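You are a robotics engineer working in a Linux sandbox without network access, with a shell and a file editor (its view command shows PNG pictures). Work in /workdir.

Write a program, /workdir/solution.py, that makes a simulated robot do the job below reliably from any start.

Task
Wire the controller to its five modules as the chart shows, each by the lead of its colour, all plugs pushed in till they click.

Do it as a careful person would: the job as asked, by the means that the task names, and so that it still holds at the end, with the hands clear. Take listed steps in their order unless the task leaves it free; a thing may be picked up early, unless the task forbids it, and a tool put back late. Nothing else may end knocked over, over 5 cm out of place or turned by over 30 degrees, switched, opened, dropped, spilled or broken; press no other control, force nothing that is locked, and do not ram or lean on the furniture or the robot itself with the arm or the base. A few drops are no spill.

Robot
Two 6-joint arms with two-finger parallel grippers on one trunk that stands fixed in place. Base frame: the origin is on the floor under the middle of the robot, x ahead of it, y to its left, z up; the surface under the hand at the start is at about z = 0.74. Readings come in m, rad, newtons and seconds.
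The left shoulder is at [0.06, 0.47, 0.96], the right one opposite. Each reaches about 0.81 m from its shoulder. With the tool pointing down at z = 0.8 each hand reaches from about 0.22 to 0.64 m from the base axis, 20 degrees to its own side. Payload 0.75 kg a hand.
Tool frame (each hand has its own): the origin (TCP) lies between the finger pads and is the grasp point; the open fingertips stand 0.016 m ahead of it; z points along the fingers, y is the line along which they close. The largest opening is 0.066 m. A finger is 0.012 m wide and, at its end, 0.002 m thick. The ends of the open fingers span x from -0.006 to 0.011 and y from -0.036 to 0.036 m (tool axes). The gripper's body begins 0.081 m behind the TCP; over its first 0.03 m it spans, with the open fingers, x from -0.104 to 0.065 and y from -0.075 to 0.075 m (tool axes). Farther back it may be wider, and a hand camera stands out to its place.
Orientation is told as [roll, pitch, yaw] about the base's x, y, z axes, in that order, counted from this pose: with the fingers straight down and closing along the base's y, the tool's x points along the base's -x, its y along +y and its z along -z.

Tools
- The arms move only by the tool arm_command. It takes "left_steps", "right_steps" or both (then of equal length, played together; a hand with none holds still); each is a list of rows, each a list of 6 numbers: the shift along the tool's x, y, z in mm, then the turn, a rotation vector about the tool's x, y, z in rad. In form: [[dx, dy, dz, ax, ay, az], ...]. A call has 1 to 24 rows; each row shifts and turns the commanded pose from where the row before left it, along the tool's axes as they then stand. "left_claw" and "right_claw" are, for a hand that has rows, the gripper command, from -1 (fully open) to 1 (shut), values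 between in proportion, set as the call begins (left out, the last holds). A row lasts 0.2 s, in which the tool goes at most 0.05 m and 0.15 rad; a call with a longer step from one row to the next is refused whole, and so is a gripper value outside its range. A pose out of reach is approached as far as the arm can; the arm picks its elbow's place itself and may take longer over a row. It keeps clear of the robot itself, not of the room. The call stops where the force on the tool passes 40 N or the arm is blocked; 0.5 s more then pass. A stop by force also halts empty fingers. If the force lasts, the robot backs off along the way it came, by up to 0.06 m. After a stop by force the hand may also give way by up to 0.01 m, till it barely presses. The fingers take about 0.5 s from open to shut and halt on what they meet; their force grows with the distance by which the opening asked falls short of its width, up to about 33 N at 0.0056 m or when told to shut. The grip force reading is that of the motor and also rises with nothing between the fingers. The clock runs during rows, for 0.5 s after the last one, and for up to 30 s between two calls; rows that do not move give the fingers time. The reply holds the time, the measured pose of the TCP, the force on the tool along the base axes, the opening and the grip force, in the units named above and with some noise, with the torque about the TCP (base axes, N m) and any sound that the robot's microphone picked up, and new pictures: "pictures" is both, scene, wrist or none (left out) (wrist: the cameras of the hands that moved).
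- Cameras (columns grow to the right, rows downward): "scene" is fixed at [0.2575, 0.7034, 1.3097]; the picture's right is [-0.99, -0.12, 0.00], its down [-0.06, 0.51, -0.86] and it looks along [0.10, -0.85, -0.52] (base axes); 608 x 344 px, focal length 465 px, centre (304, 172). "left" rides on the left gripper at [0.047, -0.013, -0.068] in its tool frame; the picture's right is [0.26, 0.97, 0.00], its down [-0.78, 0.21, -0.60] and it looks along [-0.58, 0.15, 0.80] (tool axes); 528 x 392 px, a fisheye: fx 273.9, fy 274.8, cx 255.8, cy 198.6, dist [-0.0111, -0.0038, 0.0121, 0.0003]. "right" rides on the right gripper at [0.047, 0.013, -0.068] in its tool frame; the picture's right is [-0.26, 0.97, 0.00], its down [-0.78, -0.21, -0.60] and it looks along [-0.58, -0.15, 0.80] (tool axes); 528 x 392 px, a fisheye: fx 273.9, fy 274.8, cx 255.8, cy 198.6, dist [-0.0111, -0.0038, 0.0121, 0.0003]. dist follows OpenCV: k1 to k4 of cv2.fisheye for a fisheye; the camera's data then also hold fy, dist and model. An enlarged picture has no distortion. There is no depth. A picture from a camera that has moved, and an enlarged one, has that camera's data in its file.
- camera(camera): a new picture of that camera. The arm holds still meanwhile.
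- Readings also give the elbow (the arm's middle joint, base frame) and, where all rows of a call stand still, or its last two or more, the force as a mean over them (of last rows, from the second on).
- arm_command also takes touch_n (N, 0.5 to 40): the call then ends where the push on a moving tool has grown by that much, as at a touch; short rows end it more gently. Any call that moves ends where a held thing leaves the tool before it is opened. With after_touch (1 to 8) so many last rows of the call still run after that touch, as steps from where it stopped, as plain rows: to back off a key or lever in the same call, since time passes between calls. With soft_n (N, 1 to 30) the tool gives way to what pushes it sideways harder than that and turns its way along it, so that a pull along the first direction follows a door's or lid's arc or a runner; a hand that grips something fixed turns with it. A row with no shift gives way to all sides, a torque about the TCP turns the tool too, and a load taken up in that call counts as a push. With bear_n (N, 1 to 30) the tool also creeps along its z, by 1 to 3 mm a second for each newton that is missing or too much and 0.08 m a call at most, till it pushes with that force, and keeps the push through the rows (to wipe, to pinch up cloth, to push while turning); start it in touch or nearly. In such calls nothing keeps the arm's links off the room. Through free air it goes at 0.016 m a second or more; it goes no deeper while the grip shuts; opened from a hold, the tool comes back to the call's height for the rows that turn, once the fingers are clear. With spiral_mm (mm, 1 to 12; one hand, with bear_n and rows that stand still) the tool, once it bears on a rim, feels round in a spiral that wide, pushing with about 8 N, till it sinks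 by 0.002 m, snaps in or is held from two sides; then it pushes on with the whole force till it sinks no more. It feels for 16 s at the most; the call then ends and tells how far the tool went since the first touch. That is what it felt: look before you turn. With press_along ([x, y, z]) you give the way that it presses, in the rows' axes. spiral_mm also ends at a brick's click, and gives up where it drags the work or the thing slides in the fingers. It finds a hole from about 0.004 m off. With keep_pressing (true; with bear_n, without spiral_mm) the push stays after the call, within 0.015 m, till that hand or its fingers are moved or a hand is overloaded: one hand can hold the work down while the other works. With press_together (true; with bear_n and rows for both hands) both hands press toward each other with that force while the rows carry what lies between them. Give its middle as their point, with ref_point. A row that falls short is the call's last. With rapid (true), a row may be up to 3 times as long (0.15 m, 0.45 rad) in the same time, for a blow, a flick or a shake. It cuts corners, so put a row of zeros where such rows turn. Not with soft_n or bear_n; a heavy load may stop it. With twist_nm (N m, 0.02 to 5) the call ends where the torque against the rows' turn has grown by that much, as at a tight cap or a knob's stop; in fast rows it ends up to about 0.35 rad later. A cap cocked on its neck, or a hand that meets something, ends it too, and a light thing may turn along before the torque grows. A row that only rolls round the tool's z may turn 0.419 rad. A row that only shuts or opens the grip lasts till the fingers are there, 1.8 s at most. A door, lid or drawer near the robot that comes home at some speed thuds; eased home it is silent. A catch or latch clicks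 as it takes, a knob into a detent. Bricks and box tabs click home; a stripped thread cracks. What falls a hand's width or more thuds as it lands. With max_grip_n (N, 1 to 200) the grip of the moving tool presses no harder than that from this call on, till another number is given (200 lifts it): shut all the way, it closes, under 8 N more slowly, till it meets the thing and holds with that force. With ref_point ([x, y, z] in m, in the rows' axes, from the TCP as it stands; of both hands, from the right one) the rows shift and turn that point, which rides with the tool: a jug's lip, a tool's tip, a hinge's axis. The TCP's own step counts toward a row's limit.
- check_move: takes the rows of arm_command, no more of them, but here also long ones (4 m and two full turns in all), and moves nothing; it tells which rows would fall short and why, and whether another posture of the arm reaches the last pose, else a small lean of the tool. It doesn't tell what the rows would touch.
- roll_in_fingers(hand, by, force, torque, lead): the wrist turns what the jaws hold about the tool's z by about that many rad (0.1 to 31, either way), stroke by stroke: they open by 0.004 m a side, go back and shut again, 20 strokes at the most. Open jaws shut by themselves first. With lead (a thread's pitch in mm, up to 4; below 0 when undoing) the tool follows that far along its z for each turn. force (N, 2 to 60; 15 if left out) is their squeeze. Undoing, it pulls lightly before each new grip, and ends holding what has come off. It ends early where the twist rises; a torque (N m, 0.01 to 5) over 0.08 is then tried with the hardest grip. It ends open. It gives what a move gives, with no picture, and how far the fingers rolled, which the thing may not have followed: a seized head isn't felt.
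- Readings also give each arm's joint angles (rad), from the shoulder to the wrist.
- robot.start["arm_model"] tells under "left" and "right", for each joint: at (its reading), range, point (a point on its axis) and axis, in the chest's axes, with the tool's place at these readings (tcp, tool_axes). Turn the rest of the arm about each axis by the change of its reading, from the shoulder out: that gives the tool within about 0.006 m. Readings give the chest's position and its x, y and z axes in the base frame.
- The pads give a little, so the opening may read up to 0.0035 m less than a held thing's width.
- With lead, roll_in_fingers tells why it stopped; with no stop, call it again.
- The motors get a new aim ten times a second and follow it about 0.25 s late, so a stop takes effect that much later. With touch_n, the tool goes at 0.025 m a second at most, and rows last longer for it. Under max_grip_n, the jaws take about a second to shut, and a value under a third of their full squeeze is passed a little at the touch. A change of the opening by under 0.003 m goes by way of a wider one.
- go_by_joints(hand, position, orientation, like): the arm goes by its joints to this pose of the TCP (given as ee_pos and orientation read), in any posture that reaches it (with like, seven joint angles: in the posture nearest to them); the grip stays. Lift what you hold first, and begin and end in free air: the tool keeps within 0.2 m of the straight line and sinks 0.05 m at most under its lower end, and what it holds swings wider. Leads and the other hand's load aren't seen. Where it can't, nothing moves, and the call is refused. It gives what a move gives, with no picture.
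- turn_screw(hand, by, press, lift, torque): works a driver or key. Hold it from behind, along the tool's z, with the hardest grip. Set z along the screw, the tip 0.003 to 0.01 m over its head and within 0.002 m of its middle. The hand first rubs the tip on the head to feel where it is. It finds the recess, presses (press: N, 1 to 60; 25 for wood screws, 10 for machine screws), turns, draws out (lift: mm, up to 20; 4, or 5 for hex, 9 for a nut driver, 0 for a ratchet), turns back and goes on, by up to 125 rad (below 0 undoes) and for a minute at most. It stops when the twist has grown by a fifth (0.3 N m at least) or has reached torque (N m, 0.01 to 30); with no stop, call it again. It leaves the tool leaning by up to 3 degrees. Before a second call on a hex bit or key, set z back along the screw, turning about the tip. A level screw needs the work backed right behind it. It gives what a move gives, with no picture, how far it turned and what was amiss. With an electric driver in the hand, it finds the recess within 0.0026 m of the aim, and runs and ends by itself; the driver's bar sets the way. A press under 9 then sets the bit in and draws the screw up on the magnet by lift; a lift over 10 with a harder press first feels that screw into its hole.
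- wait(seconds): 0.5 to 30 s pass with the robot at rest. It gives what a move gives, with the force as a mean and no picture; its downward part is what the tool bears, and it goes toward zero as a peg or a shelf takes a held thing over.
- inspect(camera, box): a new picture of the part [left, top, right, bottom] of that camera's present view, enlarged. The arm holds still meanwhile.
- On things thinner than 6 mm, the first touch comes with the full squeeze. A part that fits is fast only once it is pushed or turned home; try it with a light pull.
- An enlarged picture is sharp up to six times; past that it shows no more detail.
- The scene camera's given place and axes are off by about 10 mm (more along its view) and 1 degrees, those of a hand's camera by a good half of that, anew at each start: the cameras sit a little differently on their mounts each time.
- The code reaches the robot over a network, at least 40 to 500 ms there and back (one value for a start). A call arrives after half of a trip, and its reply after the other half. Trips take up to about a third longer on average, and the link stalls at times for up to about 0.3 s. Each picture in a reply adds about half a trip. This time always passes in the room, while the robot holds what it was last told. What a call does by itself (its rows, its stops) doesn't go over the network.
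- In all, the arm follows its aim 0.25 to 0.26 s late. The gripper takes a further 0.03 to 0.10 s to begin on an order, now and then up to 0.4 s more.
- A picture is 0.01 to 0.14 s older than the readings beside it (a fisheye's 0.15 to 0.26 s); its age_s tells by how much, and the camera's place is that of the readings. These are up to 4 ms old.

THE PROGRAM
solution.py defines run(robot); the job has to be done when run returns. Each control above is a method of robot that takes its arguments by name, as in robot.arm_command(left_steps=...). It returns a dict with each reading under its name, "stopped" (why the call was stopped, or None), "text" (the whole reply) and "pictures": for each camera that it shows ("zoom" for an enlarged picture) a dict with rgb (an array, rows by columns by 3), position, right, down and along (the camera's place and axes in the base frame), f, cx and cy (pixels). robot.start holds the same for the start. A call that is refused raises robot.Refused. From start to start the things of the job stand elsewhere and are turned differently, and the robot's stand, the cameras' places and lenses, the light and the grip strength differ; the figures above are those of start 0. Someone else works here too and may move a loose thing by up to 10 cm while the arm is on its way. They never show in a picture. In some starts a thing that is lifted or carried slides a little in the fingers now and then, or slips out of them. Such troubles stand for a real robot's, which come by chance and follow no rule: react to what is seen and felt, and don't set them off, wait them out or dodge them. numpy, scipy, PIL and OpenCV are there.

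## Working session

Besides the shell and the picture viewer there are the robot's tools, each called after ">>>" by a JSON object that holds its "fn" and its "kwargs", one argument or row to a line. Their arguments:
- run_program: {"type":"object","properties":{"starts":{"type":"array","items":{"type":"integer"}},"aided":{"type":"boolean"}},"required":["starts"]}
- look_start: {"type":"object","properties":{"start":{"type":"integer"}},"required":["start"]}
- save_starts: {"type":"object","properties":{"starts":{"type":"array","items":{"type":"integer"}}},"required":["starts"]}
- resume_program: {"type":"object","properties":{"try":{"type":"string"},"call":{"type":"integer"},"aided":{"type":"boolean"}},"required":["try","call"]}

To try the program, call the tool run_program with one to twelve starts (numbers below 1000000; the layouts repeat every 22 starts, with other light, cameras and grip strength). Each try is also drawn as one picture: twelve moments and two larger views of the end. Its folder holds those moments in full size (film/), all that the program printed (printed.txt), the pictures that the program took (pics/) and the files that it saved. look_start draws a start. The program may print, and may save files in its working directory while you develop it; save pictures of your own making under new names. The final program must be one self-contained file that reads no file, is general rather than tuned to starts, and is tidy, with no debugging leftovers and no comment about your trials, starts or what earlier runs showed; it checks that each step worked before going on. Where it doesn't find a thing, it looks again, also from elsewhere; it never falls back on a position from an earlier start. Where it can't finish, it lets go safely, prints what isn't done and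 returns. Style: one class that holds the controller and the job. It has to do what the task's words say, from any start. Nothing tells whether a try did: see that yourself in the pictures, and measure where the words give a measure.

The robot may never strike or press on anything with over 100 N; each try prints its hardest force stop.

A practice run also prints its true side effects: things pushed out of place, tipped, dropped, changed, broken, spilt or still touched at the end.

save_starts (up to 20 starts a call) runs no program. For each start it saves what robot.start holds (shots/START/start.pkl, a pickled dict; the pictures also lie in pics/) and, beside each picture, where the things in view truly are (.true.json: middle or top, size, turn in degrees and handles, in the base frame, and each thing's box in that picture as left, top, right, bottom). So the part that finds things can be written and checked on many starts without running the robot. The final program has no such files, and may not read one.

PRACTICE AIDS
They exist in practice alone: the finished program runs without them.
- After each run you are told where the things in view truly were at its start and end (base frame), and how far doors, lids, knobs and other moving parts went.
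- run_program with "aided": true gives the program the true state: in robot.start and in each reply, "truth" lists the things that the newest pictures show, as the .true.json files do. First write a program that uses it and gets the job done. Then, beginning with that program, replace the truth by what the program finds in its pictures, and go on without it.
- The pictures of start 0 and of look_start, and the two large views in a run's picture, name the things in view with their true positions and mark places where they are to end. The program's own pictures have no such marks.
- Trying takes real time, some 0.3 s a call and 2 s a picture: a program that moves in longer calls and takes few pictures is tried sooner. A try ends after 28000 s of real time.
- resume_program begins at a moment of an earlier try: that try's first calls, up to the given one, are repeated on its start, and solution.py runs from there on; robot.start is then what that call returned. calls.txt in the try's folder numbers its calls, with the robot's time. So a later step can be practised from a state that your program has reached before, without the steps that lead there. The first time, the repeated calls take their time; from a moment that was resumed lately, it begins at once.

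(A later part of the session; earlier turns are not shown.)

```bash
cd /workdir && cut -c1-230 runs/016_start9/log.txt | grep -v -E "sight|line |held |learn" | sed -n '132,330p'
```

```text
[439 680s v122] SURVEY g(-223,116,7 yaw 53)1.03 g(-129,32,7 yaw 23)1.03 y(-228,-54,8 yaw -21)1.03 y(-208,163,8 yaw 47)1.03
[439 680s v122] HANDLE green (-223,116,7 yaw 53) BUTTON wbrgy 0
[439 680s v122]   pick left 20
[443 686s v123]    approach (-222,113,8 yaw 53) 13 53
[445 689s v124]    approach (-222,113,8 yaw 53) 0 52
[447 693s v124]    closed 0.0135
[463 714s v130]    push [ 3.3  0.1 -1.4] [ 0.3  0.2 -0.1] F [-6.0, 1.6, 1.5]
[464 715s v130]    push [ 6.9  0.  -0.6] [-0.1  0.3 -0.1] F [-16.9, 3.2, 6.5]
[465 716s v130]    push [12.9 -0.7 -0.8] [-0.2 -0.8  0.2] F [-17.9, 3.9, -0.1]
[466 718s v130] HEARD snap
[466 718s v130]    push [14.9 -0.8 -0.9] [-0.6 -0.9  0.3] F [-23.5, 3.8, -3.6]
[467 719s v130]    push [14.7 -0.3 -0.9] [-0.5 -0.9  0.2] F [0.5, 0.6, 0.5]
[478 735s v134] SURVEY g(-125,21,7 yaw -11)1.02 y(-183,20,7 yaw -65)1.02 y(-208,163,8 yaw 49)0.91
[478 735s v134] HANDLE green (-125,21,7 yaw -11) IN 2 wbrgy 0
[478 735s v134]   pick left 20
[482 741s v135]    approach (-125,22,8 yaw -13) 13 52
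[484 744s v136]    approach (-125,23,8 yaw -13) 0 52
[486 748s v136]    closed 0.0135
[498 763s v140]    push [ 2.3 -0.1  1.4] [ 0.1  0.  -0.1] F [-7.0, 4.4, 1.6]
[499 765s v140]    push [ 6.4 -0.6  1.2] [-0.1  0.2 -0.1] F [-13.8, 7.4, 5.2]
[500 766s v140] HEARD snap
[500 766s v140]    push [11.3 -0.8  0.2] [-0.3 -0.2 -0.2] F [-17.9, 6.1, 5.7]
[501 767s v140]    push [11.1 -0.4  0.4] [-0.2 -0.2 -0.2] F [0.7, -0.3, 1.6]
[512 783s v144] SURVEY y(-194,164,7 yaw 102)0.97 y(-41,23,8 yaw -39)0.80
[512 783s v144] HANDLE yellow (-41,23,8 yaw -39) LAMP gwbry 0
[512 783s v144]   PULL
[516 789s v145]    approach (-46,24,7 yaw -22) 0 18
[518 794s v145]    closed 0.0014
[519 797s v145] HEARD pop
[538 817s v155] CHECK lost {'IN 2'} strays []
[547 830s v159] SURVEY g(-52,51,7 yaw -9)1.02 y(-80,40,7 yaw -32)0.98 y(-200,178,7 yaw 94)0.96
[547 830s v159] HANDLE green (-52,51,7 yaw -9) IN 2 wbrgy 0
[547 830s v159]   pick left 20
[551 836s v160]    approach (-52,52,8 yaw -8) 13 46
[553 839s v161]    approach (-52,52,8 yaw -8) 0 44
[556 844s v161]    closed 0.0132
[568 859s v165]    push [ 2.7 -0.6  0.4] [ 0.4 -0.  -0.2] F [-7.0, 5.7, 2.8]
[569 860s v165]    push [ 6.1 -0.5  0.4] [ 0.   0.3 -0.3] F [-13.2, 6.2, 3.7]
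[570 862s v165] HEARD snap
[570 862s v165]    push [11.3 -0.5 -0.2] [-0.3 -0.   0.3] F [-21.6, 8.8, 5.3]
[571 863s v165]    push [11.1 -0.1  0. ] [-0.2 -0.   0.4] F [-0.2, 1.0, 0.8]
[582 879s v169] SURVEY y(-201,179,7 yaw 111)0.98 y(-32,19,8 yaw -43)0.78
[582 879s v169] HANDLE yellow (-32,19,8 yaw -43) LAMP gwbry 1
[582 879s v169]   PULL
[586 885s v170]    approach (-38,20,7 yaw -28) 0 17
[587 888s v170] HEARD pop
[590 892s v170]    closed 0.003
[610 915s v180] CHECK lost {'IN 2'} strays []
[619 928s v184] SURVEY g(-59,51,7 yaw 1)0.88 y(-74,35,7 yaw -30)0.97 y(-191,186,7 yaw 108)0.94
[619 928s v184] HANDLE green (-59,51,7 yaw 1) IN 2 wbrgy 0
[619 928s v184]   pick left 20
[623 934s v185]    approach (-58,51,7 yaw 1) 13 46
[625 936s v186]    approach (-58,51,7 yaw 1) 0 44
[629 942s v186]    move off [-2.8 -1.7 -2.5] tries 4
[630 944s v186]    closed 0.0135
[641 958s v189]    move off [ 0.8 -0.3 -1.1] tries 4
[646 963s v190]    move off [1.3 0.2 0.7] tries 4
[648 965s v191]    push [ 3.   0.4 -0.4] [ 0.3  0.3 -0.1] F [-5.6, 5.0, 2.3]
[649 967s v191]    push [ 6.4 -0.7 -0.1] [ 0.1  0.4 -0. ] F [-15.8, 7.7, 3.7]
[650 968s v191] HEARD snap
[650 968s v191]    push [11.8 -1.  -0.3] [-0.4 -0.1 -0. ] F [-21.7, 10.6, 2.6]
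[651 969s v191]    push [11.4 -0.7 -0.1] [-0.3  0.  -0. ] F [-2.6, 1.9, -0.6]
[662 985s v195] SURVEY y(-203,185,7 yaw 111)0.97 y(-18,25,8 yaw -43)0.80
[662 985s v195] HANDLE yellow (-18,25,8 yaw -43) LAMP gwbry 2
[662 985s v195]   PULL
[662 985s v195] SETBACK the plug is out of reach
[673 1002s v199] SURVEY y(-203,184,7 yaw 111)1.01 y(-15,25,8 yaw -72)0.87
[673 1002s v199] HANDLE yellow (-203,184,7 yaw 111) OUT 1 gwbry 4
[673 1002s v199]   pick left 28
[676 1008s v200]    approach (-195,183,8 yaw 110) 13 53
[678 1010s v201]    approach (-195,183,8 yaw 110) 0 53
[680 1014s v201]    closed 0.0135
[690 1029s v205]    push [ 1.  -0.6 -0.5] [0.2 0.5 0.3] F [-9.5, 6.8, 2.9]
[691 1030s v205]    push [ 1.7 -1.2 -2.2] [ 0.4  0.6 -0.2] F [-15.8, 8.5, 5.0]
[692 1032s v205]    push [ 6.6 -0.9 -5.4] [ 0.4  0.7 -0.2] F [-20.4, 8.9, 3.0]
[693 1033s v205]    push [ 6.5 -0.3 -5.4] [0.4 0.7 0. ] F [-0.8, 0.4, 0.2]
[708 1052s v208]    push [ 2.   0.1 -0.6] [ 0.5  0.4 -0.2] F [-9.3, 7.3, 1.3]
[709 1053s v208]    push [ 2.4 -2.4 -1.9] [ 0.2  0.9 -0.1] F [-15.8, 7.1, 6.8]
[710 1055s v208] HEARD snap
[710 1055s v208]    push [11.2 -1.4 -1.9] [ 0.   0.1 -0.1] F [-19.7, 10.1, 1.1]
[711 1056s v208]    push [10.9 -0.8 -1.7] [ 0.1  0.2 -0.1] F [-2.8, 4.4, -1.3]
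[722 1071s v212] SURVEY y(-15,23,6 yaw -12)0.79
[722 1071s v212] HANDLE yellow (-15,23,6 yaw -12) LAMP gwbry 0
[722 1071s v212]   PULL
[722 1071s v212] SETBACK the plug is out of reach
[733 1086s v216] SURVEY y(-16,24,7 yaw -21)0.79
[733 1086s v216] HANDLE yellow (-16,24,7 yaw -21) LAMP gwbry 2
[733 1086s v216]   PULL
[733 1086s v216] SETBACK the plug is out of reach
[744 1102s v220] SURVEY y(-17,22,7 yaw -11)0.82
[744 1102s v220] HANDLE yellow (-17,22,7 yaw -11) LAMP gwbry 4
[744 1102s v220]   PULL
[744 1102s v220] SETBACK the plug is out of reach
[755 1117s v224] SURVEY y(-17,23,8 yaw -18)0.80
[755 1117s v224] HANDLE yellow (-17,23,8 yaw -18) LAMP gwbry 6
[755 1117s v224]   PULL
[755 1117s v224] SETBACK the plug is out of reach
[766 1132s v228] SURVEY y(-15,24,7 yaw -21)0.81
[766 1132s v228] HANDLE yellow (-15,24,7 yaw -21) LAMP gwbry 8
[766 1132s v228]   PULL
[766 1132s v228] SETBACK the plug is out of reach
[777 1147s v232] SURVEY y(-17,22,7 yaw -11)0.82
[777 1147s v232] HANDLE yellow (-17,22,7 yaw -11) LAMP gwbry 10
[777 1147s v232]   PULL
[780 1152s v233]    approach (-16,25,9 yaw -30) 0 16
[780 1152s v233] SETBACK the plug is out of reach
[783 1157s v233] Traceback (most recent call last):
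    job.work()
    ~~~~~~~~^^
    self.advance()
    ~~~~~~~~~~~~^^
    if self.fails >= MAX_FAILS or time.time() - self.began > MAX_REAL: raise KeyError('dev cap')
                                                                       ^^^^^^^^^^^^^^^^^^^^^^^^^
KeyError: 'dev cap'

[783 1157s v233] END ['BUTTON', 'IN 1', 'IN 2', 'MOTOR', 'OUT 1', 'OUT 2', 'OUT 3', 'SENSOR', 'VALVE'] {'snap': 11, 'pop': 2} 1613s real, 162s cpu
```

View /workdir/runs/016_start9/film.png

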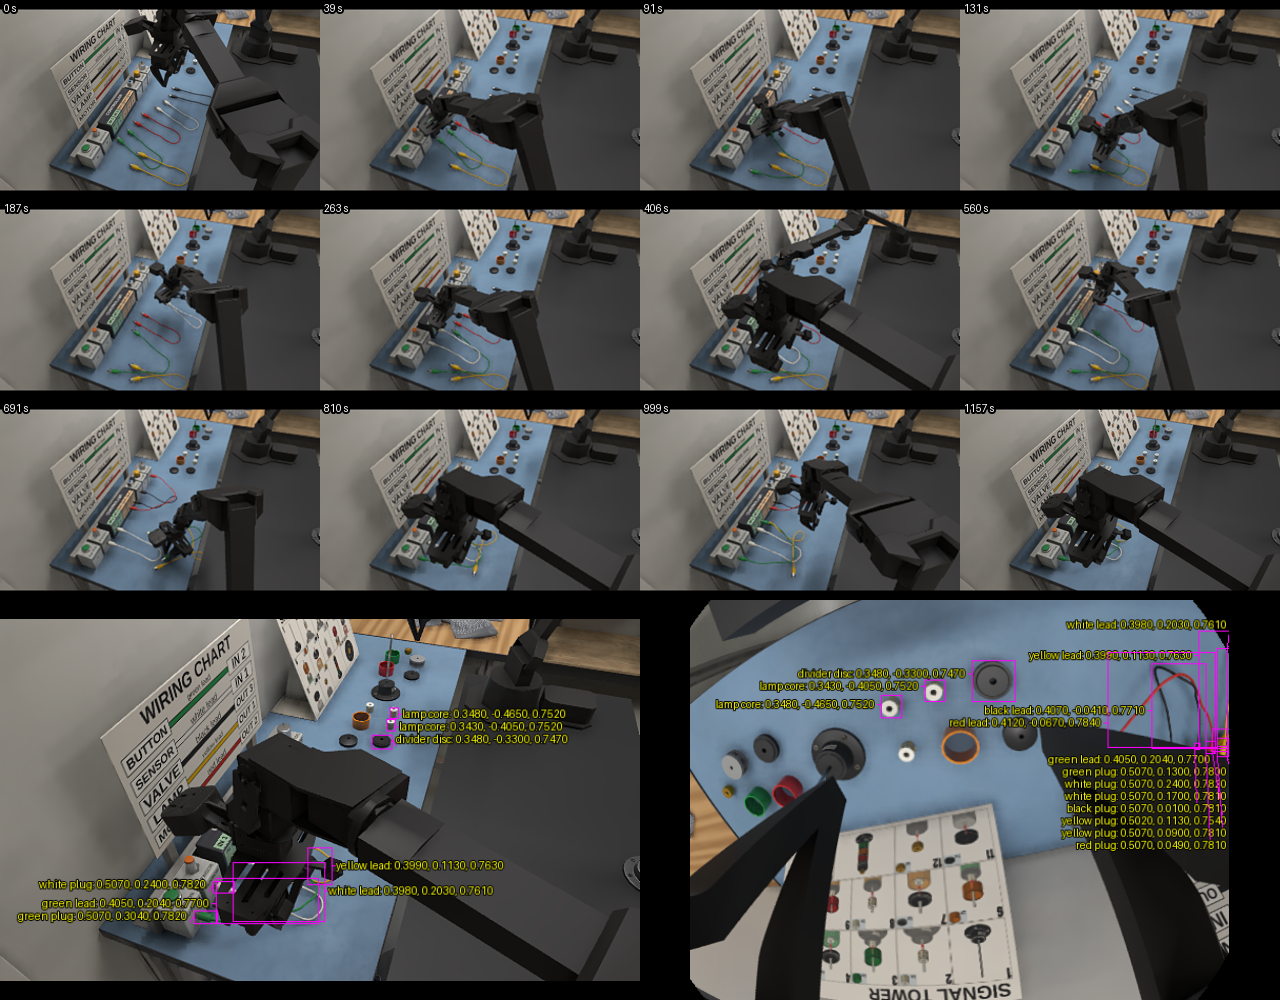

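```bash
cd /workdir && cut -c1-230 runs/016_start9/log.txt | grep -v -E "sight|line |held |learn" | sed -n '122,133p'; python3 top.py 016_start9 0:16 4 1.5
```

```text
[404 623s v111] HEARD snap
[404 623s v111]    push [11.8  1.  -0. ] [ 0.6 -0.2  0.1] F [-21.8, -7.2, 3.4]
[405 624s v111]    push [11.6  0.5  0.2] [ 0.5 -0.2 -0. ] F [0.1, 1.5, 2.6]
[416 641s v115] SURVEY g(-65,230,7 yaw 17)1.03 g(-70,50,7 yaw -20)1.02 y(-149,230,7 yaw 31)1.03 y(-126,190,7 yaw -2)1.00
[416 641s v115] HANDLE yellow (-126,190,7 yaw -2) LAMP wbryg 0
[416 641s v115]   pick left 20
[419 645s v116]    approach (-127,189,9 yaw -4) 13 53
[421 648s v117]    approach (-127,189,8 yaw -4) 0 53
[423 651s v117]    closed 0.0135
[426 655s v118]   lay (-230,-50,8 yaw -15)
[439 680s v122] SURVEY g(-223,116,7 yaw 53)1.03 g(-129,32,7 yaw 23)1.03 y(-228,-54,8 yaw -21)1.03 y(-208,163,8 yaw 47)1.03
[439 680s v122] HANDLE green (-223,116,7 yaw 53) BUTTON wbrgy 0
```

View /workdir/tmp/m.png

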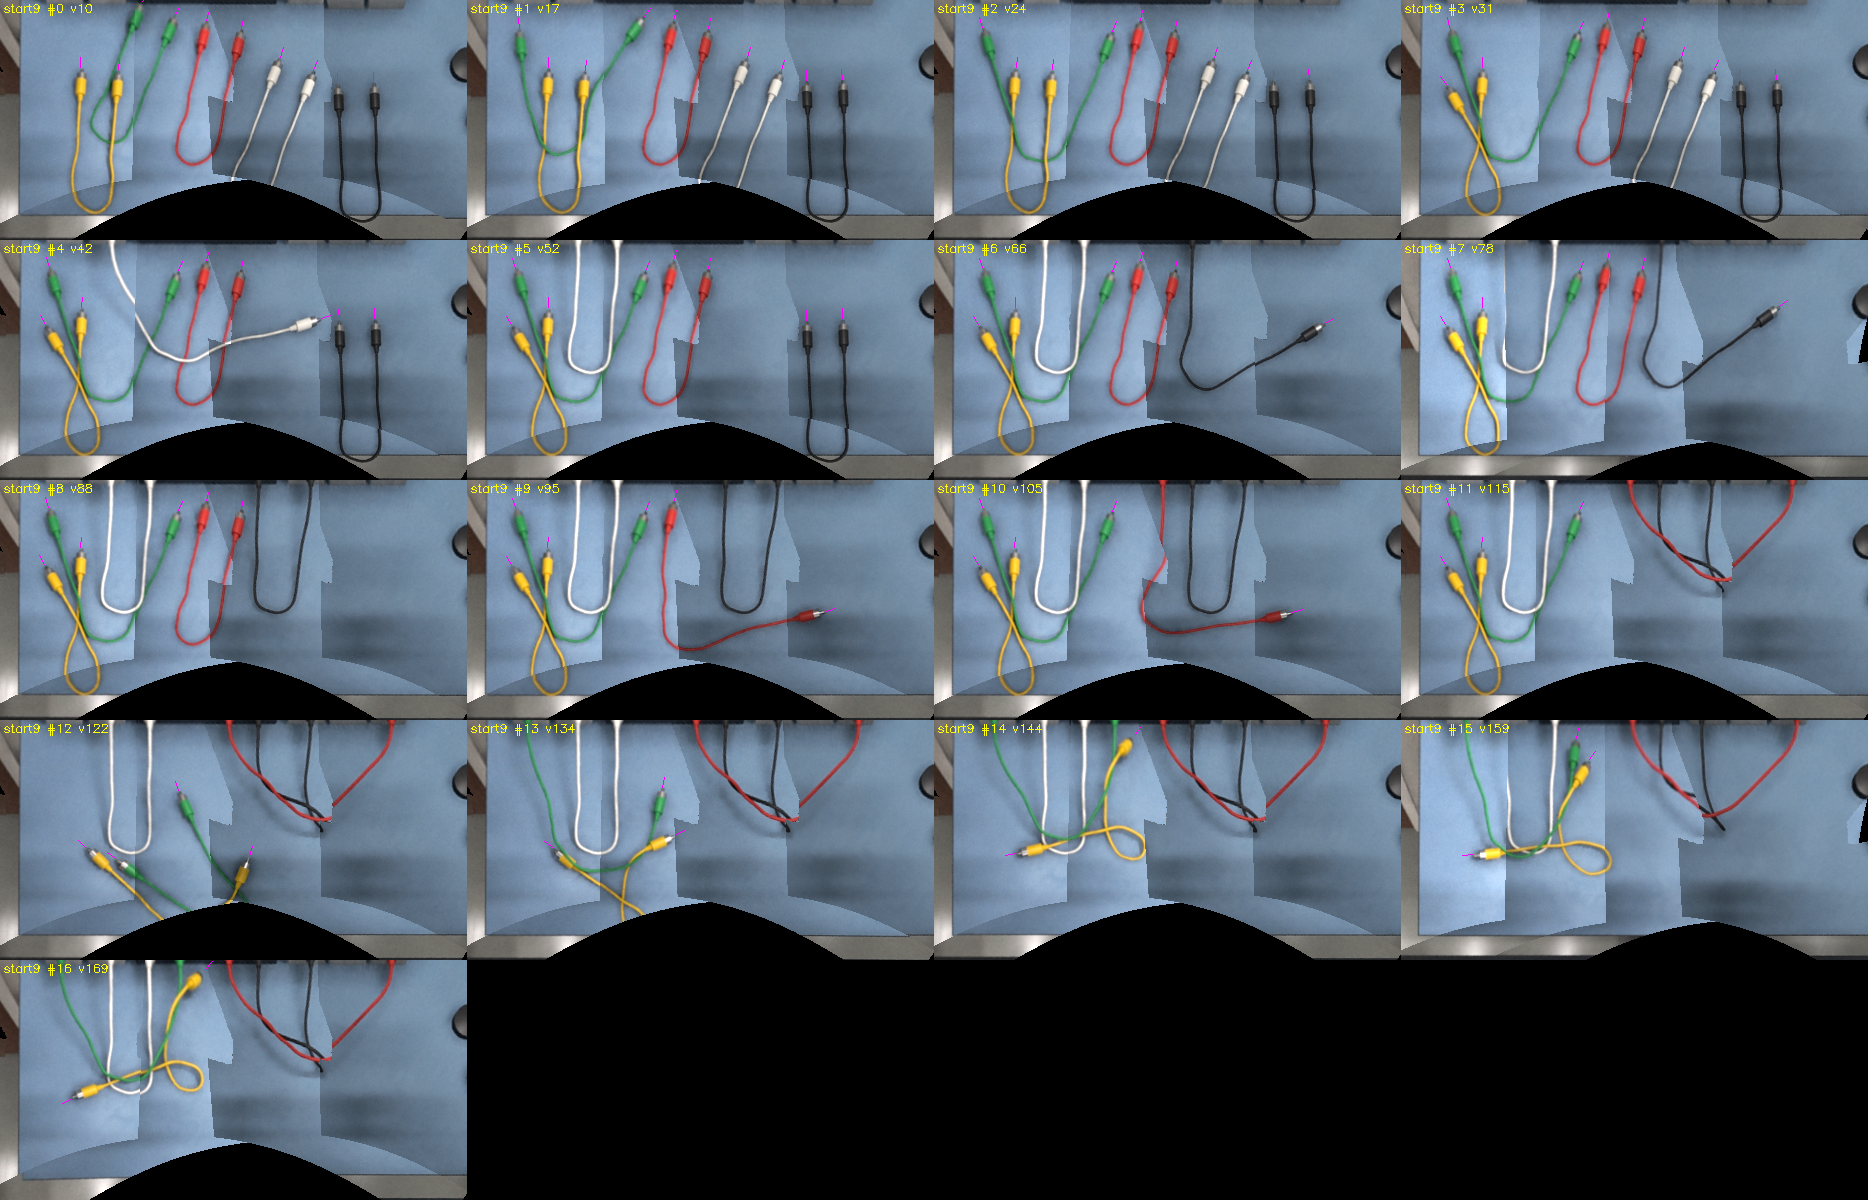

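```bash
cd /workdir && cut -c1-200 runs/016_start3/log.txt | grep -v -E "sight|line |held |learn|approach|move off" | awk '/push/{printf "%s", " |p" substr($0, index($0,"push")+4, 18); next} {print ""; printf "%s", $0}' | cut -c1-330; python3 top.py 016_start3 0:19 4 1.5
```

```text
[24 38s v10] SURVEY b(-87,-227,7 yaw -33)0.98 b(-115,-271,7 yaw -35)0.97 g(-82,100,7 yaw 9)1.03 g(-74,46,7 yaw 9)1.03 r(-139,9,7 yaw 7)1.03 r(-130,-47,7 yaw 8)1.03 w(-92,-145,7 yaw -8)1.03 w(-81,-95,7
[24 38s v10] HANDLE green (-82,100,7 yaw 9) None wbryg 0
[24 38s v10]   pick left 20
[33 53s v12]    closed 0.0135
[36 57s v13]   lay (-70,240,8 yaw 45)
[52 90s v17] SURVEY b(-87,-225,7 yaw -36)0.97 b(-115,-269,8 yaw -34)0.97 g(-70,48,7 yaw 0)1.03 g(-69,238,7 yaw 43)1.03 r(-132,-44,7 yaw 8)1.01 r(-138,9,7 yaw 8)0.99 w(-92,-145,7 yaw -8)1.01 w(-81,-95,
[52 90s v17] HANDLE yellow (-135,145,7 yaw -1) None wbryg 0
[52 90s v17]   pick left 20
[61 105s v19]    closed 0.0135
[64 109s v20]   lay (-140,240,8 yaw 15)
[77 139s v24] SURVEY b(-115,-269,8 yaw -34)0.97 b(-89,-224,8 yaw -36)0.96 g(-75,238,8 yaw 19)1.03 g(-108,78,7 yaw -40)1.03 r(-131,-45,7 yaw 8)1.02 r(-138,9,7 yaw 7)1.01 w(-91,-145,7 yaw -8)1.02 w(-81,
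[77 139s v24] HANDLE yellow (-136,201,7 yaw 0) None gwbry 0
[77 139s v24]   pick left 20
[89 158s v26]    closed 0.0135
[92 162s v27]   lay (-180,260,8 yaw 15)
[105 192s v31] SURVEY b(-115,-269,7 yaw -37)0.99 b(-86,-225,7 yaw -33)0.96 g(-75,240,7 yaw 18)1.03 g(-107,79,7 yaw -40)1.03 r(-131,-45,7 yaw 8)1.01 r(-138,9,7 yaw 7)1.01 w(-92,-145,7 yaw -8)1.01 w(-81
[105 192s v31] HANDLE green (-75,240,7 yaw 18) BUTTON gwbry 0
[105 192s v31]   pick left 20
[113 206s v33]    closed 0.0135 |p [ 2.2 -0.4 -0.1]  |p [ 7.3 -0.7 -0.4] 
[125 223s v37] HEARD snap |p [11.6 -0.7 -0.5]  |p [11.4 -0.7 -0.3] 
[137 246s v41] SURVEY b(-89,-224,8 yaw -37)0.96 b(-115,-270,7 yaw -37)0.95 g(-108,75,7 yaw -30)1.01 r(-132,-45,7 yaw 8)1.02 r(-138,9,7 yaw 8)1.00 w(-81,-95,7 yaw -4)1.02 w(-92,-145,7 yaw -8)1.01 y(-15
[137 246s v41] HANDLE green (-108,75,7 yaw -30) IN 2 gwbry 0
[137 246s v41]   pick left 20
[147 262s v43]    closed 0.0135 |p [ 2.2 -0.3  1.1]  |p [ 6.3 -0.8  0.4] 
[162 284s v47] HEARD snap |p [11.2 -0.7 -0.1]  |p [10.9 -0.8  0.4] 
[174 307s v51] SURVEY b(-115,-269,7 yaw -37)0.97 b(-86,-225,7 yaw -33)0.94 r(-132,-45,7 yaw 8)1.03 r(-138,9,7 yaw 8)1.00 w(-91,-145,7 yaw -8)1.01 w(-80,-95,7 yaw -6)1.00 y(-154,216,7 yaw 80)0.95 y(-13
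[174 307s v51] HANDLE white (-80,-95,7 yaw -6) SENSOR gwbry 0
[174 307s v51]   pick right 20
[181 319s v53]    closed 0.0135
[184 323s v54]   lay (-220,110,8 yaw 75)
[197 351s v58] SURVEY b(-86,-225,7 yaw -33)0.97 b(-115,-271,7 yaw -37)0.96 r(-132,-45,7 yaw 8)1.01 r(-139,9,7 yaw 8)0.99 w(-219,102,7 yaw 81)1.03 w(-91,-148,7 yaw -2)0.99 y(-154,216,7 yaw 80)0.96 y(-1
[197 351s v58] HANDLE white (-219,102,7 yaw 81) SENSOR gwbry 0
[197 351s v58]   pick left 20
[207 369s v60]    closed 0.0135 |p [ 2.8  0.4 -1.3]  |p [ 3.4 -1.6 -2. ]  |p [ 3.9 -2.1 -2.3]  |p [ 3.5 -2.9 -2.5]  |p [ 3.3  0.3 -1.9]  |p [ 3.9 -1.9 -2.3]  |p [ 4.4 -2.1 -2.6]  |p [ 3.6 -2.6 -2.4]  |p [ 2.8  0.6 -1.2]  |p [ 5.9 -0.7 -0.4] 
[240 418s v67] HEARD snap |p [11.8 -0.7 -0.1]  |p [12.1 -0.3 -0. ] 
[252 441s v71] SURVEY b(-94,-224,8 yaw -69)0.97 b(-125,-258,7 yaw -65)0.92 r(-131,-44,7 yaw 4)0.98 r(-139,9,7 yaw 8)0.98 w(-83,-144,7 yaw -40)0.96 y(-154,216,7 yaw 79)0.93 y(-131,215,7 yaw 49)0.89
[252 441s v71] HANDLE white (-83,-144,7 yaw -40) IN 1 gwbry 0
[252 441s v71]   pick right 36
[260 454s v73]    closed 0.0135 |p [0.9 0.1 1.1] [0. |p [ 4.3  1.4 -0.5]  |p [ 5.4  2.  -1.7]  |p [ 6.1  1.9 -1.4]  |p [ 6.4  1.8 -1.3]  |p [ 6.3  2.  -1.2]  |p [ 0.5  1.4 -0.6]  |p [ 3.1  2.3 -2. ]  |p [ 3.9  1.9 -2.2]  |p [ 3.9  1.9 -2.3]  |p [ 3.8  1.4 -1.2]  |p [ 4.   1.8 -1.1]  |p [-1.   1.7 -1.1]  |p [ 1.5  3.1 -4.1]  |p [
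[351 587s v89] SETBACK the plug did not click
[351 587s v89]   lay (-70,-130,8 yaw -15)
[370 627s v93] SURVEY b(-103,-140,8 yaw -82)0.96 b(-145,-135,7 yaw -74)0.94 r(-132,-41,7 yaw 8)0.95 r(-138,10,7 yaw 9)0.91 w(-66,-125,7 yaw -32)0.87 y(-154,216,7 yaw 80)0.92 y(-130,215,7 yaw 50)0.86
[370 627s v93] HANDLE white (-66,-125,7 yaw -32) IN 1 gwbry 1
[370 627s v93]   pick right 36
[378 643s v95]    closed 0.0135 |p [2.9 1.  0.9] [ 0 |p [ 8.6 -0.8 -0.3]  |p [10.9 -0.5 -0.4]  |p [11.1 -0.8  0.8]  |p [11.2 -1.8  2.7]  |p [11.3 -1.5  2.8]  |p [ 2.8  0.  -2.4]  |p [14.  -7.5 -2.4]  |p [13.7 -7.5 -2.7]  |p [ 3.7  0.6 -1.5]  |p [13.6 -6.3 -0.5]  |p [13.5 -6.2 -0.6]  |p [ 3.1  0.5 -1.4]  |p [14.2 -7.4 -1.1]  |p [
[469 774s v112] SETBACK the plug did not click
[469 774s v112]   lay (-70,-90,8 yaw -30)
[488 812s v116] SURVEY b(-145,-135,8 yaw -78)0.97 b(-109,-138,8 yaw -86)0.95 r(-138,8,7 yaw 8)1.03 r(-131,-43,7 yaw 8)1.01 w(-73,-75,7 yaw -67)0.96 y(-130,214,7 yaw 49)0.94 y(-154,215,7 yaw 79)0.92
[488 812s v116] HANDLE white (-73,-75,7 yaw -67) IN 1 gwbry 2
[488 812s v116]   PULL
[494 827s v117]    closed 0.0063
[505 848s v121] SURVEY b(-108,-138,8 yaw -81)0.98 b(-146,-135,8 yaw -79)0.94 r(-138,8,6 yaw 8)1.01 r(-131,-44,7 yaw 8)1.01 w(-71,-74,7 yaw -69)0.99 y(-153,215,7 yaw 79)0.96 y(-130,214,8 yaw 50)0.90
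[505 848s v121] HANDLE white (-71,-74,7 yaw -69) IN 1 gwbry 3
[505 848s v121]   pick left 36
[514 866s v123]    closed 0.0135 |p [ 1.2 -1.2 -0.6]  |p [ 1.9 -1.6 -1.4]  |p [ 2.4 -1.9 -2.9]  |p [ 1.5 -2.3 -3. ]  |p [ 1.3 -0.   0. ]  |p [ 2.1 -0.5 -1.9] 
[544 909s v130] HEARD snap |p [ 8.9 -0.2 -1.7]  |p [ 9.2 -0.2 -1.5] 
[556 932s v134] SURVEY b(-108,-138,8 yaw -82)0.95 b(-146,-135,8 yaw -78)0.94 r(-137,10,8 yaw 9)1.01 r(-131,-44,7 yaw 5)1.00 y(-154,215,7 yaw 79)0.94 y(-129,215,7 yaw 50)0.90
[556 932s v134] HANDLE black (-146,-135,8 yaw -78) OUT 3 gwbry 0
[556 932s v134]   pick right 20
[563 944s v136]    closed 0.0135 |p [ 2.5 -0.2  0. ]  |p [ 3.7  1.2 -0.5] 
[575 963s v140] HEARD snap |p [11.   0.6 -0.2]  |p [10.9  0.9 -0.1] 
[587 984s v144] SURVEY b(-106,-138,8 yaw -83)0.98 r(-131,-44,7 yaw 7)1.02 r(-139,8,7 yaw 5)0.99 y(-154,215,7 yaw 79)0.96 y(-130,214,7 yaw 49)0.91
[587 984s v144] HANDLE black (-106,-138,8 yaw -83) VALVE gwbry 0
[587 984s v144]   pick right 20
[597 1002s v146]    closed 0.0132 |p [ 2.4  0.7 -0.8]  |p [ 2.7  0.7 -1.1] 
[609 1021s v150] HEARD snap |p [10.8  0.5 -1.8]  |p [10.7  0.8 -1.8] 
[621 1040s v154] SURVEY r(-132,-43,8 yaw 9)0.94 r(-137,9,8 yaw 9)0.91 y(-154,215,7 yaw 79)0.93 y(-129,215,7 yaw 50)0.90
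[621 1040s v154] HANDLE red (-132,-43,8 yaw 9) MOTOR gwbry 0
[621 1040s v154]   pick right 20
[632 1058s v156]    closed 0.0027
[633 1060s v156] SETBACK the fingers did not close on the plug alone
[645 1078s v160] SURVEY r(-127,-43,7 yaw 2)0.92 r(-146,9,6 yaw 10)0.85 y(-154,214,7 yaw 79)0.93 y(-130,215,7 yaw 50)0.85
[645 1078s v160] HANDLE red (-127,-43,7 yaw 2) MOTOR gwbry 1
[645 1078s v160]   pick right 20
[654 1093s v162]    closed 0.0135
[657 1096s v163]    in hand failed [29, 29, 29, 12, 14, 17] 0.0135
[657 1096s v163] SETBACK a cable has caught on the plug
[657 1096s v163]   lay (-70,-30,8 yaw 0)
[675 1128s v167] SURVEY r(-139,10,7 yaw 3)0.95 r(-75,-15,7 yaw 20)0.94 y(-130,214,7 yaw 50)0.97 y(-154,214,8 yaw 79)0.84
[675 1128s v167] HANDLE red (-75,-15,7 yaw 20) MOTOR gwbry 2
[675 1128s v167]   PULL
[681 1140s v168]    closed 0.0047
[693 1160s v172] SURVEY r(-108,-41,8 yaw 21)0.96 r(-138,12,8 yaw 11)0.92 y(-153,215,7 yaw 79)0.95 y(-129,214,7 yaw 50)0.90
[693 1160s v172] HANDLE red (-138,12,8 yaw 11) OUT 2 gwbry 3
[693 1160s v172]   pick right 20
[704 1179s v174]    closed 0.0145
[705 1181s v174] SETBACK the fingers did not close on the plug alone
[717 1200s v178] SURVEY r(-114,-35,7 yaw 28)0.96 r(-147,14,7 yaw 12)0.93 y(-153,214,7 yaw 79)0.91 y(-129,214,7 yaw 51)0.85
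[717 1200s v178] HANDLE red (-147,14,7 yaw 12) OUT 2 gwbry 4
[717 1200s v178]   pick right 20
[725 1215s v180]    closed 0.0135 |p [-0.2  0.7 -0.8]  |p [ 0.4  2.1 -4.1]  |p [ 5.1  1.2 -6.4]  |p [ 5.1  1.4 -6.6]  |p [ 0.1  0.2 -5.3]  |p [-0.7 -0.2 -8. ]  |p [ 2.3  0.8 -0.1]  |p [ 5.3  1.1 -0.2] 
[761 1266s v188] STOP stopped in row 6 (right hand): the force on the tool passed its limit at 40 N (the readings are from after the []
[761 1266s v188] SETBACK stopped in row 6 (right hand): the force on the tool passed its limit at 40 N (the readings are from after the stop); the commanded pose is now the measured one
[762 1268s v188]   lay (-170,20,8 yaw 15)
[782 1303s v192] SURVEY r(-165,26,7 yaw 12)1.03 r(-108,-40,7 yaw 33)1.00 y(-130,214,7 yaw 51)0.93 y(-154,213,8 yaw 78)0.83
[782 1303s v192] HANDLE red (-165,26,7 yaw 12) OUT 2 gwbry 5
[782 1303s v192]   PULL
[787 1314s v193]    closed 0.0065
[799 1334s v197] SURVEY r(-213,22,7 yaw 23)1.03 r(-107,-39,7 yaw 33)0.95 y(-152,214,7 yaw 79)0.94 y(-130,214,7 yaw 51)0.90
[799 1334s v197] HANDLE yellow (-130,214,7 yaw 51) LAMP gwbyr 0
[799 1334s v197]   pick left 20
[810 1352s v199]    closed 0.0135
[813 1356s v200]   lay (-250,-70,8 yaw -90)
[814 1361s v200] HEARD pop
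[834 1388s v210] CHECK lost {'BUTTON'} strays []
[843 1404s v214] SURVEY g(-199,116,7 yaw 36)1.01 r(-213,21,7 yaw 23)1.00 r(-110,-36,7 yaw 28)0.94 y(-193,-16,7 yaw 24)1.02 y(-244,-69,7 yaw -89)0.97
[843 1404s v214] HANDLE green (-199,116,7 yaw 36) BUTTON wbgyr 0
[843 1404s v214]   pick left 20
[852 1420s v216]    closed 0.0135 |p [ 2.9 -1.4 -0.1]  |p [ 8.9 -0.2  1.1]  |p [11.4 -0.1  0.7] 
[870 1446s v221] HEARD snap |p [15.2 -0.   0.8]  |p [15.3 -0.   0.9] 
[882 1466s v225] SURVEY r(-208,33,7 yaw 38)1.03 r(-110,-36,8 yaw 28)0.95 y(-146,61,7 yaw -102)0.99 y(-172,40,7 yaw -113)0.95
[882 1466s v225] HANDLE yellow (-172,40,7 yaw -113) LAMP gwbyr 0
[882 1466s v225]   pick left 20
[896 1490s v227]    closed 0.0135
[899 1493s v228]   lay (-220,-40,8 yaw -90)
[913 1521s v232] SURVEY r(-110,-36,7 yaw 28)0.95 r(-207,32,7 yaw 38)0.92 y(-215,-40,7 yaw -97)1.01 y(-115,50,7 yaw -0)0.91
[913 1521s v232] HANDLE yellow (-115,50,7 yaw -0) OUT 1 gwbyr 0
[913 1521s v232]   pick left 20
[924 1539s v234]    closed 0.0138
[927 1543s v235]    in hand failed [16, 6, 10, 17, 4, 14] 0.0135
[927 1543s v235] SETBACK the plug does not sit in the fingers as it should
[927 1543s v235]   lay (-170,200,8 yaw 45)
[928 1546s v235] HEARD pop
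[928 1546s v235] STOP stopped in row 7 (left hand): the force on the tool passed its limit at 41 N (the readings are from after the  []
[930 1550s v235] Traceback (most recent call last):
    job.work()
    ~~~~~~~~^^
    self.advance()
    ~~~~~~~~~~~~^^
    if self.fails >= MAX_FAILS or time.time() - self.began > MAX_REAL: raise KeyError('dev cap')
                                                                       ^^^^^^^^^^^^^^^^^^^^^^^^^
KeyError: 'dev cap'

[930 1550s v235] END ['BUTTON', 'IN 1', 'IN 2', 'OUT 3', 'SENSOR', 'VALVE'] {'snap': 7, 'pop': 2} 2401s real, 208s cpu
```

View /workdir/tmp/m.png

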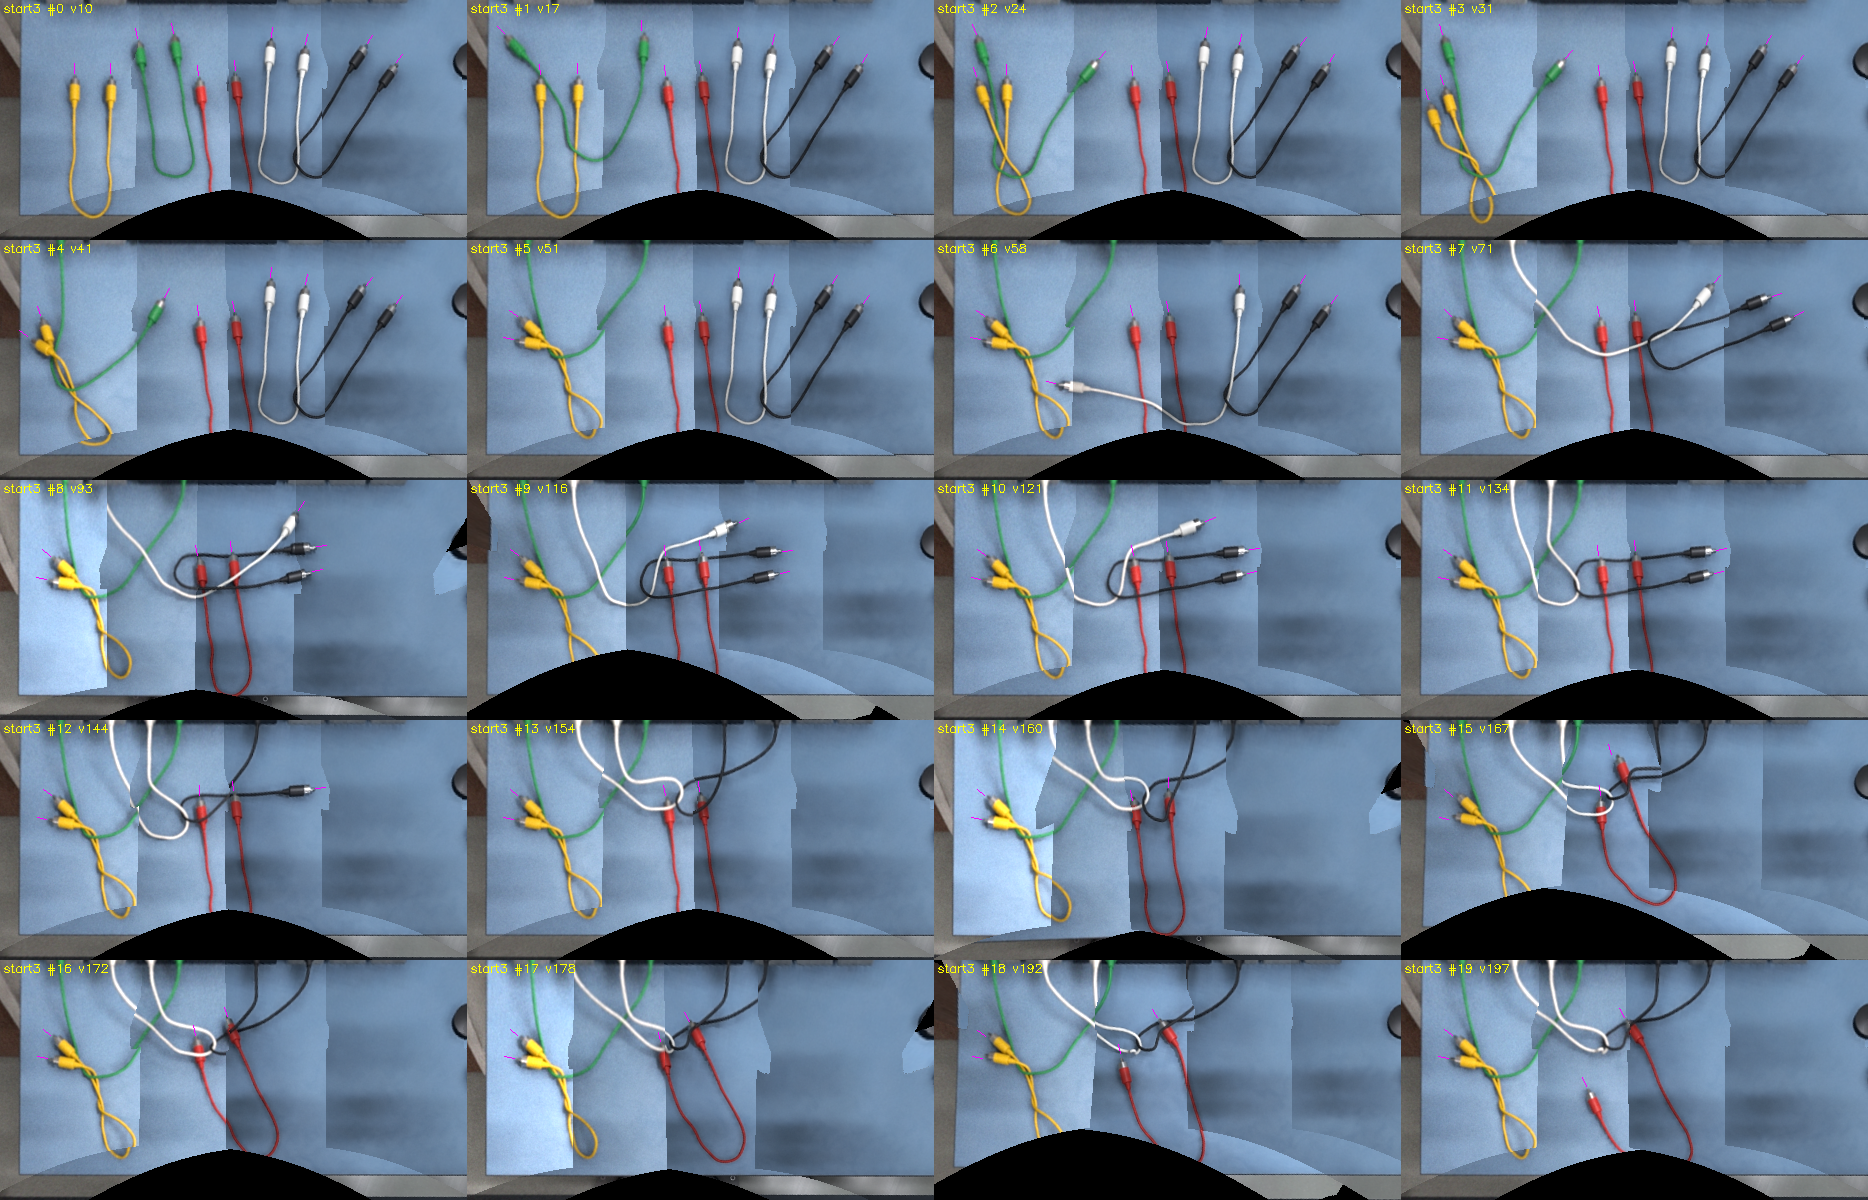

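```bash
cd /workdir && cat > lg.sh <<'EOF'
#!/bin/sh
# compact log: lg.sh run
cut -c1-200 runs/$1/log.txt | grep -v -E "sight|line |held |learn|approach|move off|SURVEY|^ |^Key|^$" | sed -E 's/^\[[0-9]+ [0-9]+s (v[0-9]+)\]/\1/' | awk '/ push /{s=substr($0, index($0,"push")+4); s=substr(s,1,index(s,"]")); gsub(/ +/," ",s); if (P) printf "%s", s; else printf "."; next} /HANDLE|CHECK|END/{printf "\n%s", $0; next} {$1=""; printf "%s", substr($0,1,70)}' P=$2; echo
EOF
chmod +x lg.sh; ./lg.sh 016_start4; python3 top.py 016_start4 0:19 4 1.5
```

```text
v12 HANDLE yellow (-62,198,7 yaw -7) None gwbry 0 pick left 20 closed 0.0134 lay (-140,240,8 yaw 15)
v19 HANDLE green (-107,56,7 yaw -7) IN 2 gwbry 0 pick left 20 closed 0.0134.. HEARD snap..
v29 HANDLE green (-100,112,7 yaw -8) BUTTON gwbry 0 pick left 20 closed 0.0134.. HEARD snap..
v39 HANDLE white (-131,-130,7 yaw 7) SENSOR gwbry 0 pick right 20 closed 0.0134 lay (-200,-20,8 yaw 45)
v46 HANDLE white (-197,-21,7 yaw 47) SENSOR gwbry 0 pick left 20 closed 0.0134.......... STOP stopped in row 5 (left hand): the force on the tool passed its l SETBACK stopped in row 5 (left hand): the force on the tool passed it lay (-200,-40,8 yaw 45)
v59 HANDLE white (-189,-49,8 yaw 65) SENSOR gwbry 1 pick left 16 closed 0.0134........ HEARD snap..
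v70 HANDLE white (-128,-141,7 yaw -74) IN 1 gwbry 0 pick left 28 closed 0.0133....... HEARD snap..
v82 HANDLE red (-140,-69,8 yaw -79) None gwbry 0 pick left 20 closed 0.0133 lay (-70,-10,8 yaw -45)
v89 HANDLE black (-100,-236,7 yaw -13) OUT 3 gwbry 0 pick right 20 closed 0.0133.. HEARD snap..
v100 HANDLE black (-111,-286,7 yaw -52) VALVE gwbry 0 pick right 20 closed 0.0134.. HEARD snap..
v110 HANDLE red (-99,-16,7 yaw -70) MOTOR gwbry 0 pick left 20 closed 0.0133 lay (-240,-160,8 yaw -90)
v117 HANDLE red (-244,-117,7 yaw -130) OUT 2 gwbry 0 pick right 20 closed 0.0134 SETBACK the socket is out of reach with this grip lay (-210,-200,8 yaw -90) HEARD pop, pop, thud
v130 CHECK lost {'BUTTON', 'IN 2'} strays []
v134 HANDLE green (-29,-31,7 yaw 13) IN 2 wbgry 0 pick right 28 closed 0.0134........ HEARD snap..
v146 HANDLE green (-28,117,7 yaw -12) BUTTON wbgry 0 pick left 36 SETBACK the plug is out of reach
v151 HANDLE green (-28,117,7 yaw -12) BUTTON wbgry 1 pick left 36 SETBACK the plug is out of reach
v156 HANDLE green (-29,117,7 yaw -12) BUTTON wbgry 2 PULL closed 0.0064
v161 HANDLE green (-76,128,7 yaw -12) BUTTON wbgry 3 pick left 28 closed 0.0133.. HEARD snap..
v172 HANDLE red (-158,-191,8 yaw -12) MOTOR gwbry 1 pick right 20 closed 0.0133 SETBACK something holds the plug back lay (-160,-220,8 yaw -15)
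v187 HANDLE red (-155,-214,7 yaw -15) MOTOR gwbry 2 PULL closed 0.0105
v192 HANDLE red (-118,-153,7 yaw -78) OUT 2 gwbry 3 pick right 28 closed 0.0134.. HEARD snap..
v203 HANDLE red (-184,-164,7 yaw -84) MOTOR gwbry 0 pick right 20 closed 0.0134 SETBACK something holds the plug back lay (-210,-190,8 yaw -90)
v216 HANDLE red (-205,-189,7 yaw -91) MOTOR gwbry 1 pick right 20 closed 0.0134 SETBACK something holds the plug back lay (-230,-190,8 yaw -90)
v229 HANDLE red (-221,-180,7 yaw -97) MOTOR gwbry 2 PULL closed 0.0029
v234 HANDLE red (-221,-137,7 yaw -120) MOTOR gwbry 3 pick left 28 closed 0.0134 lay (-250,-190,8 yaw -90)
v241 HANDLE red (-236,-175,7 yaw -99) MOTOR gwbry 3 pick right 28 closed 0.0134 SETBACK something holds the plug back lay (-210,-190,8 yaw -90) Traceback (most recent call last):
v250 END ['BUTTON', 'IN 1', 'IN 2', 'OUT 2', 'OUT 3', 'SENSOR', 'VALVE'] {'snap': 9, 'pop': 1} 2330s real, 175s cpu
```

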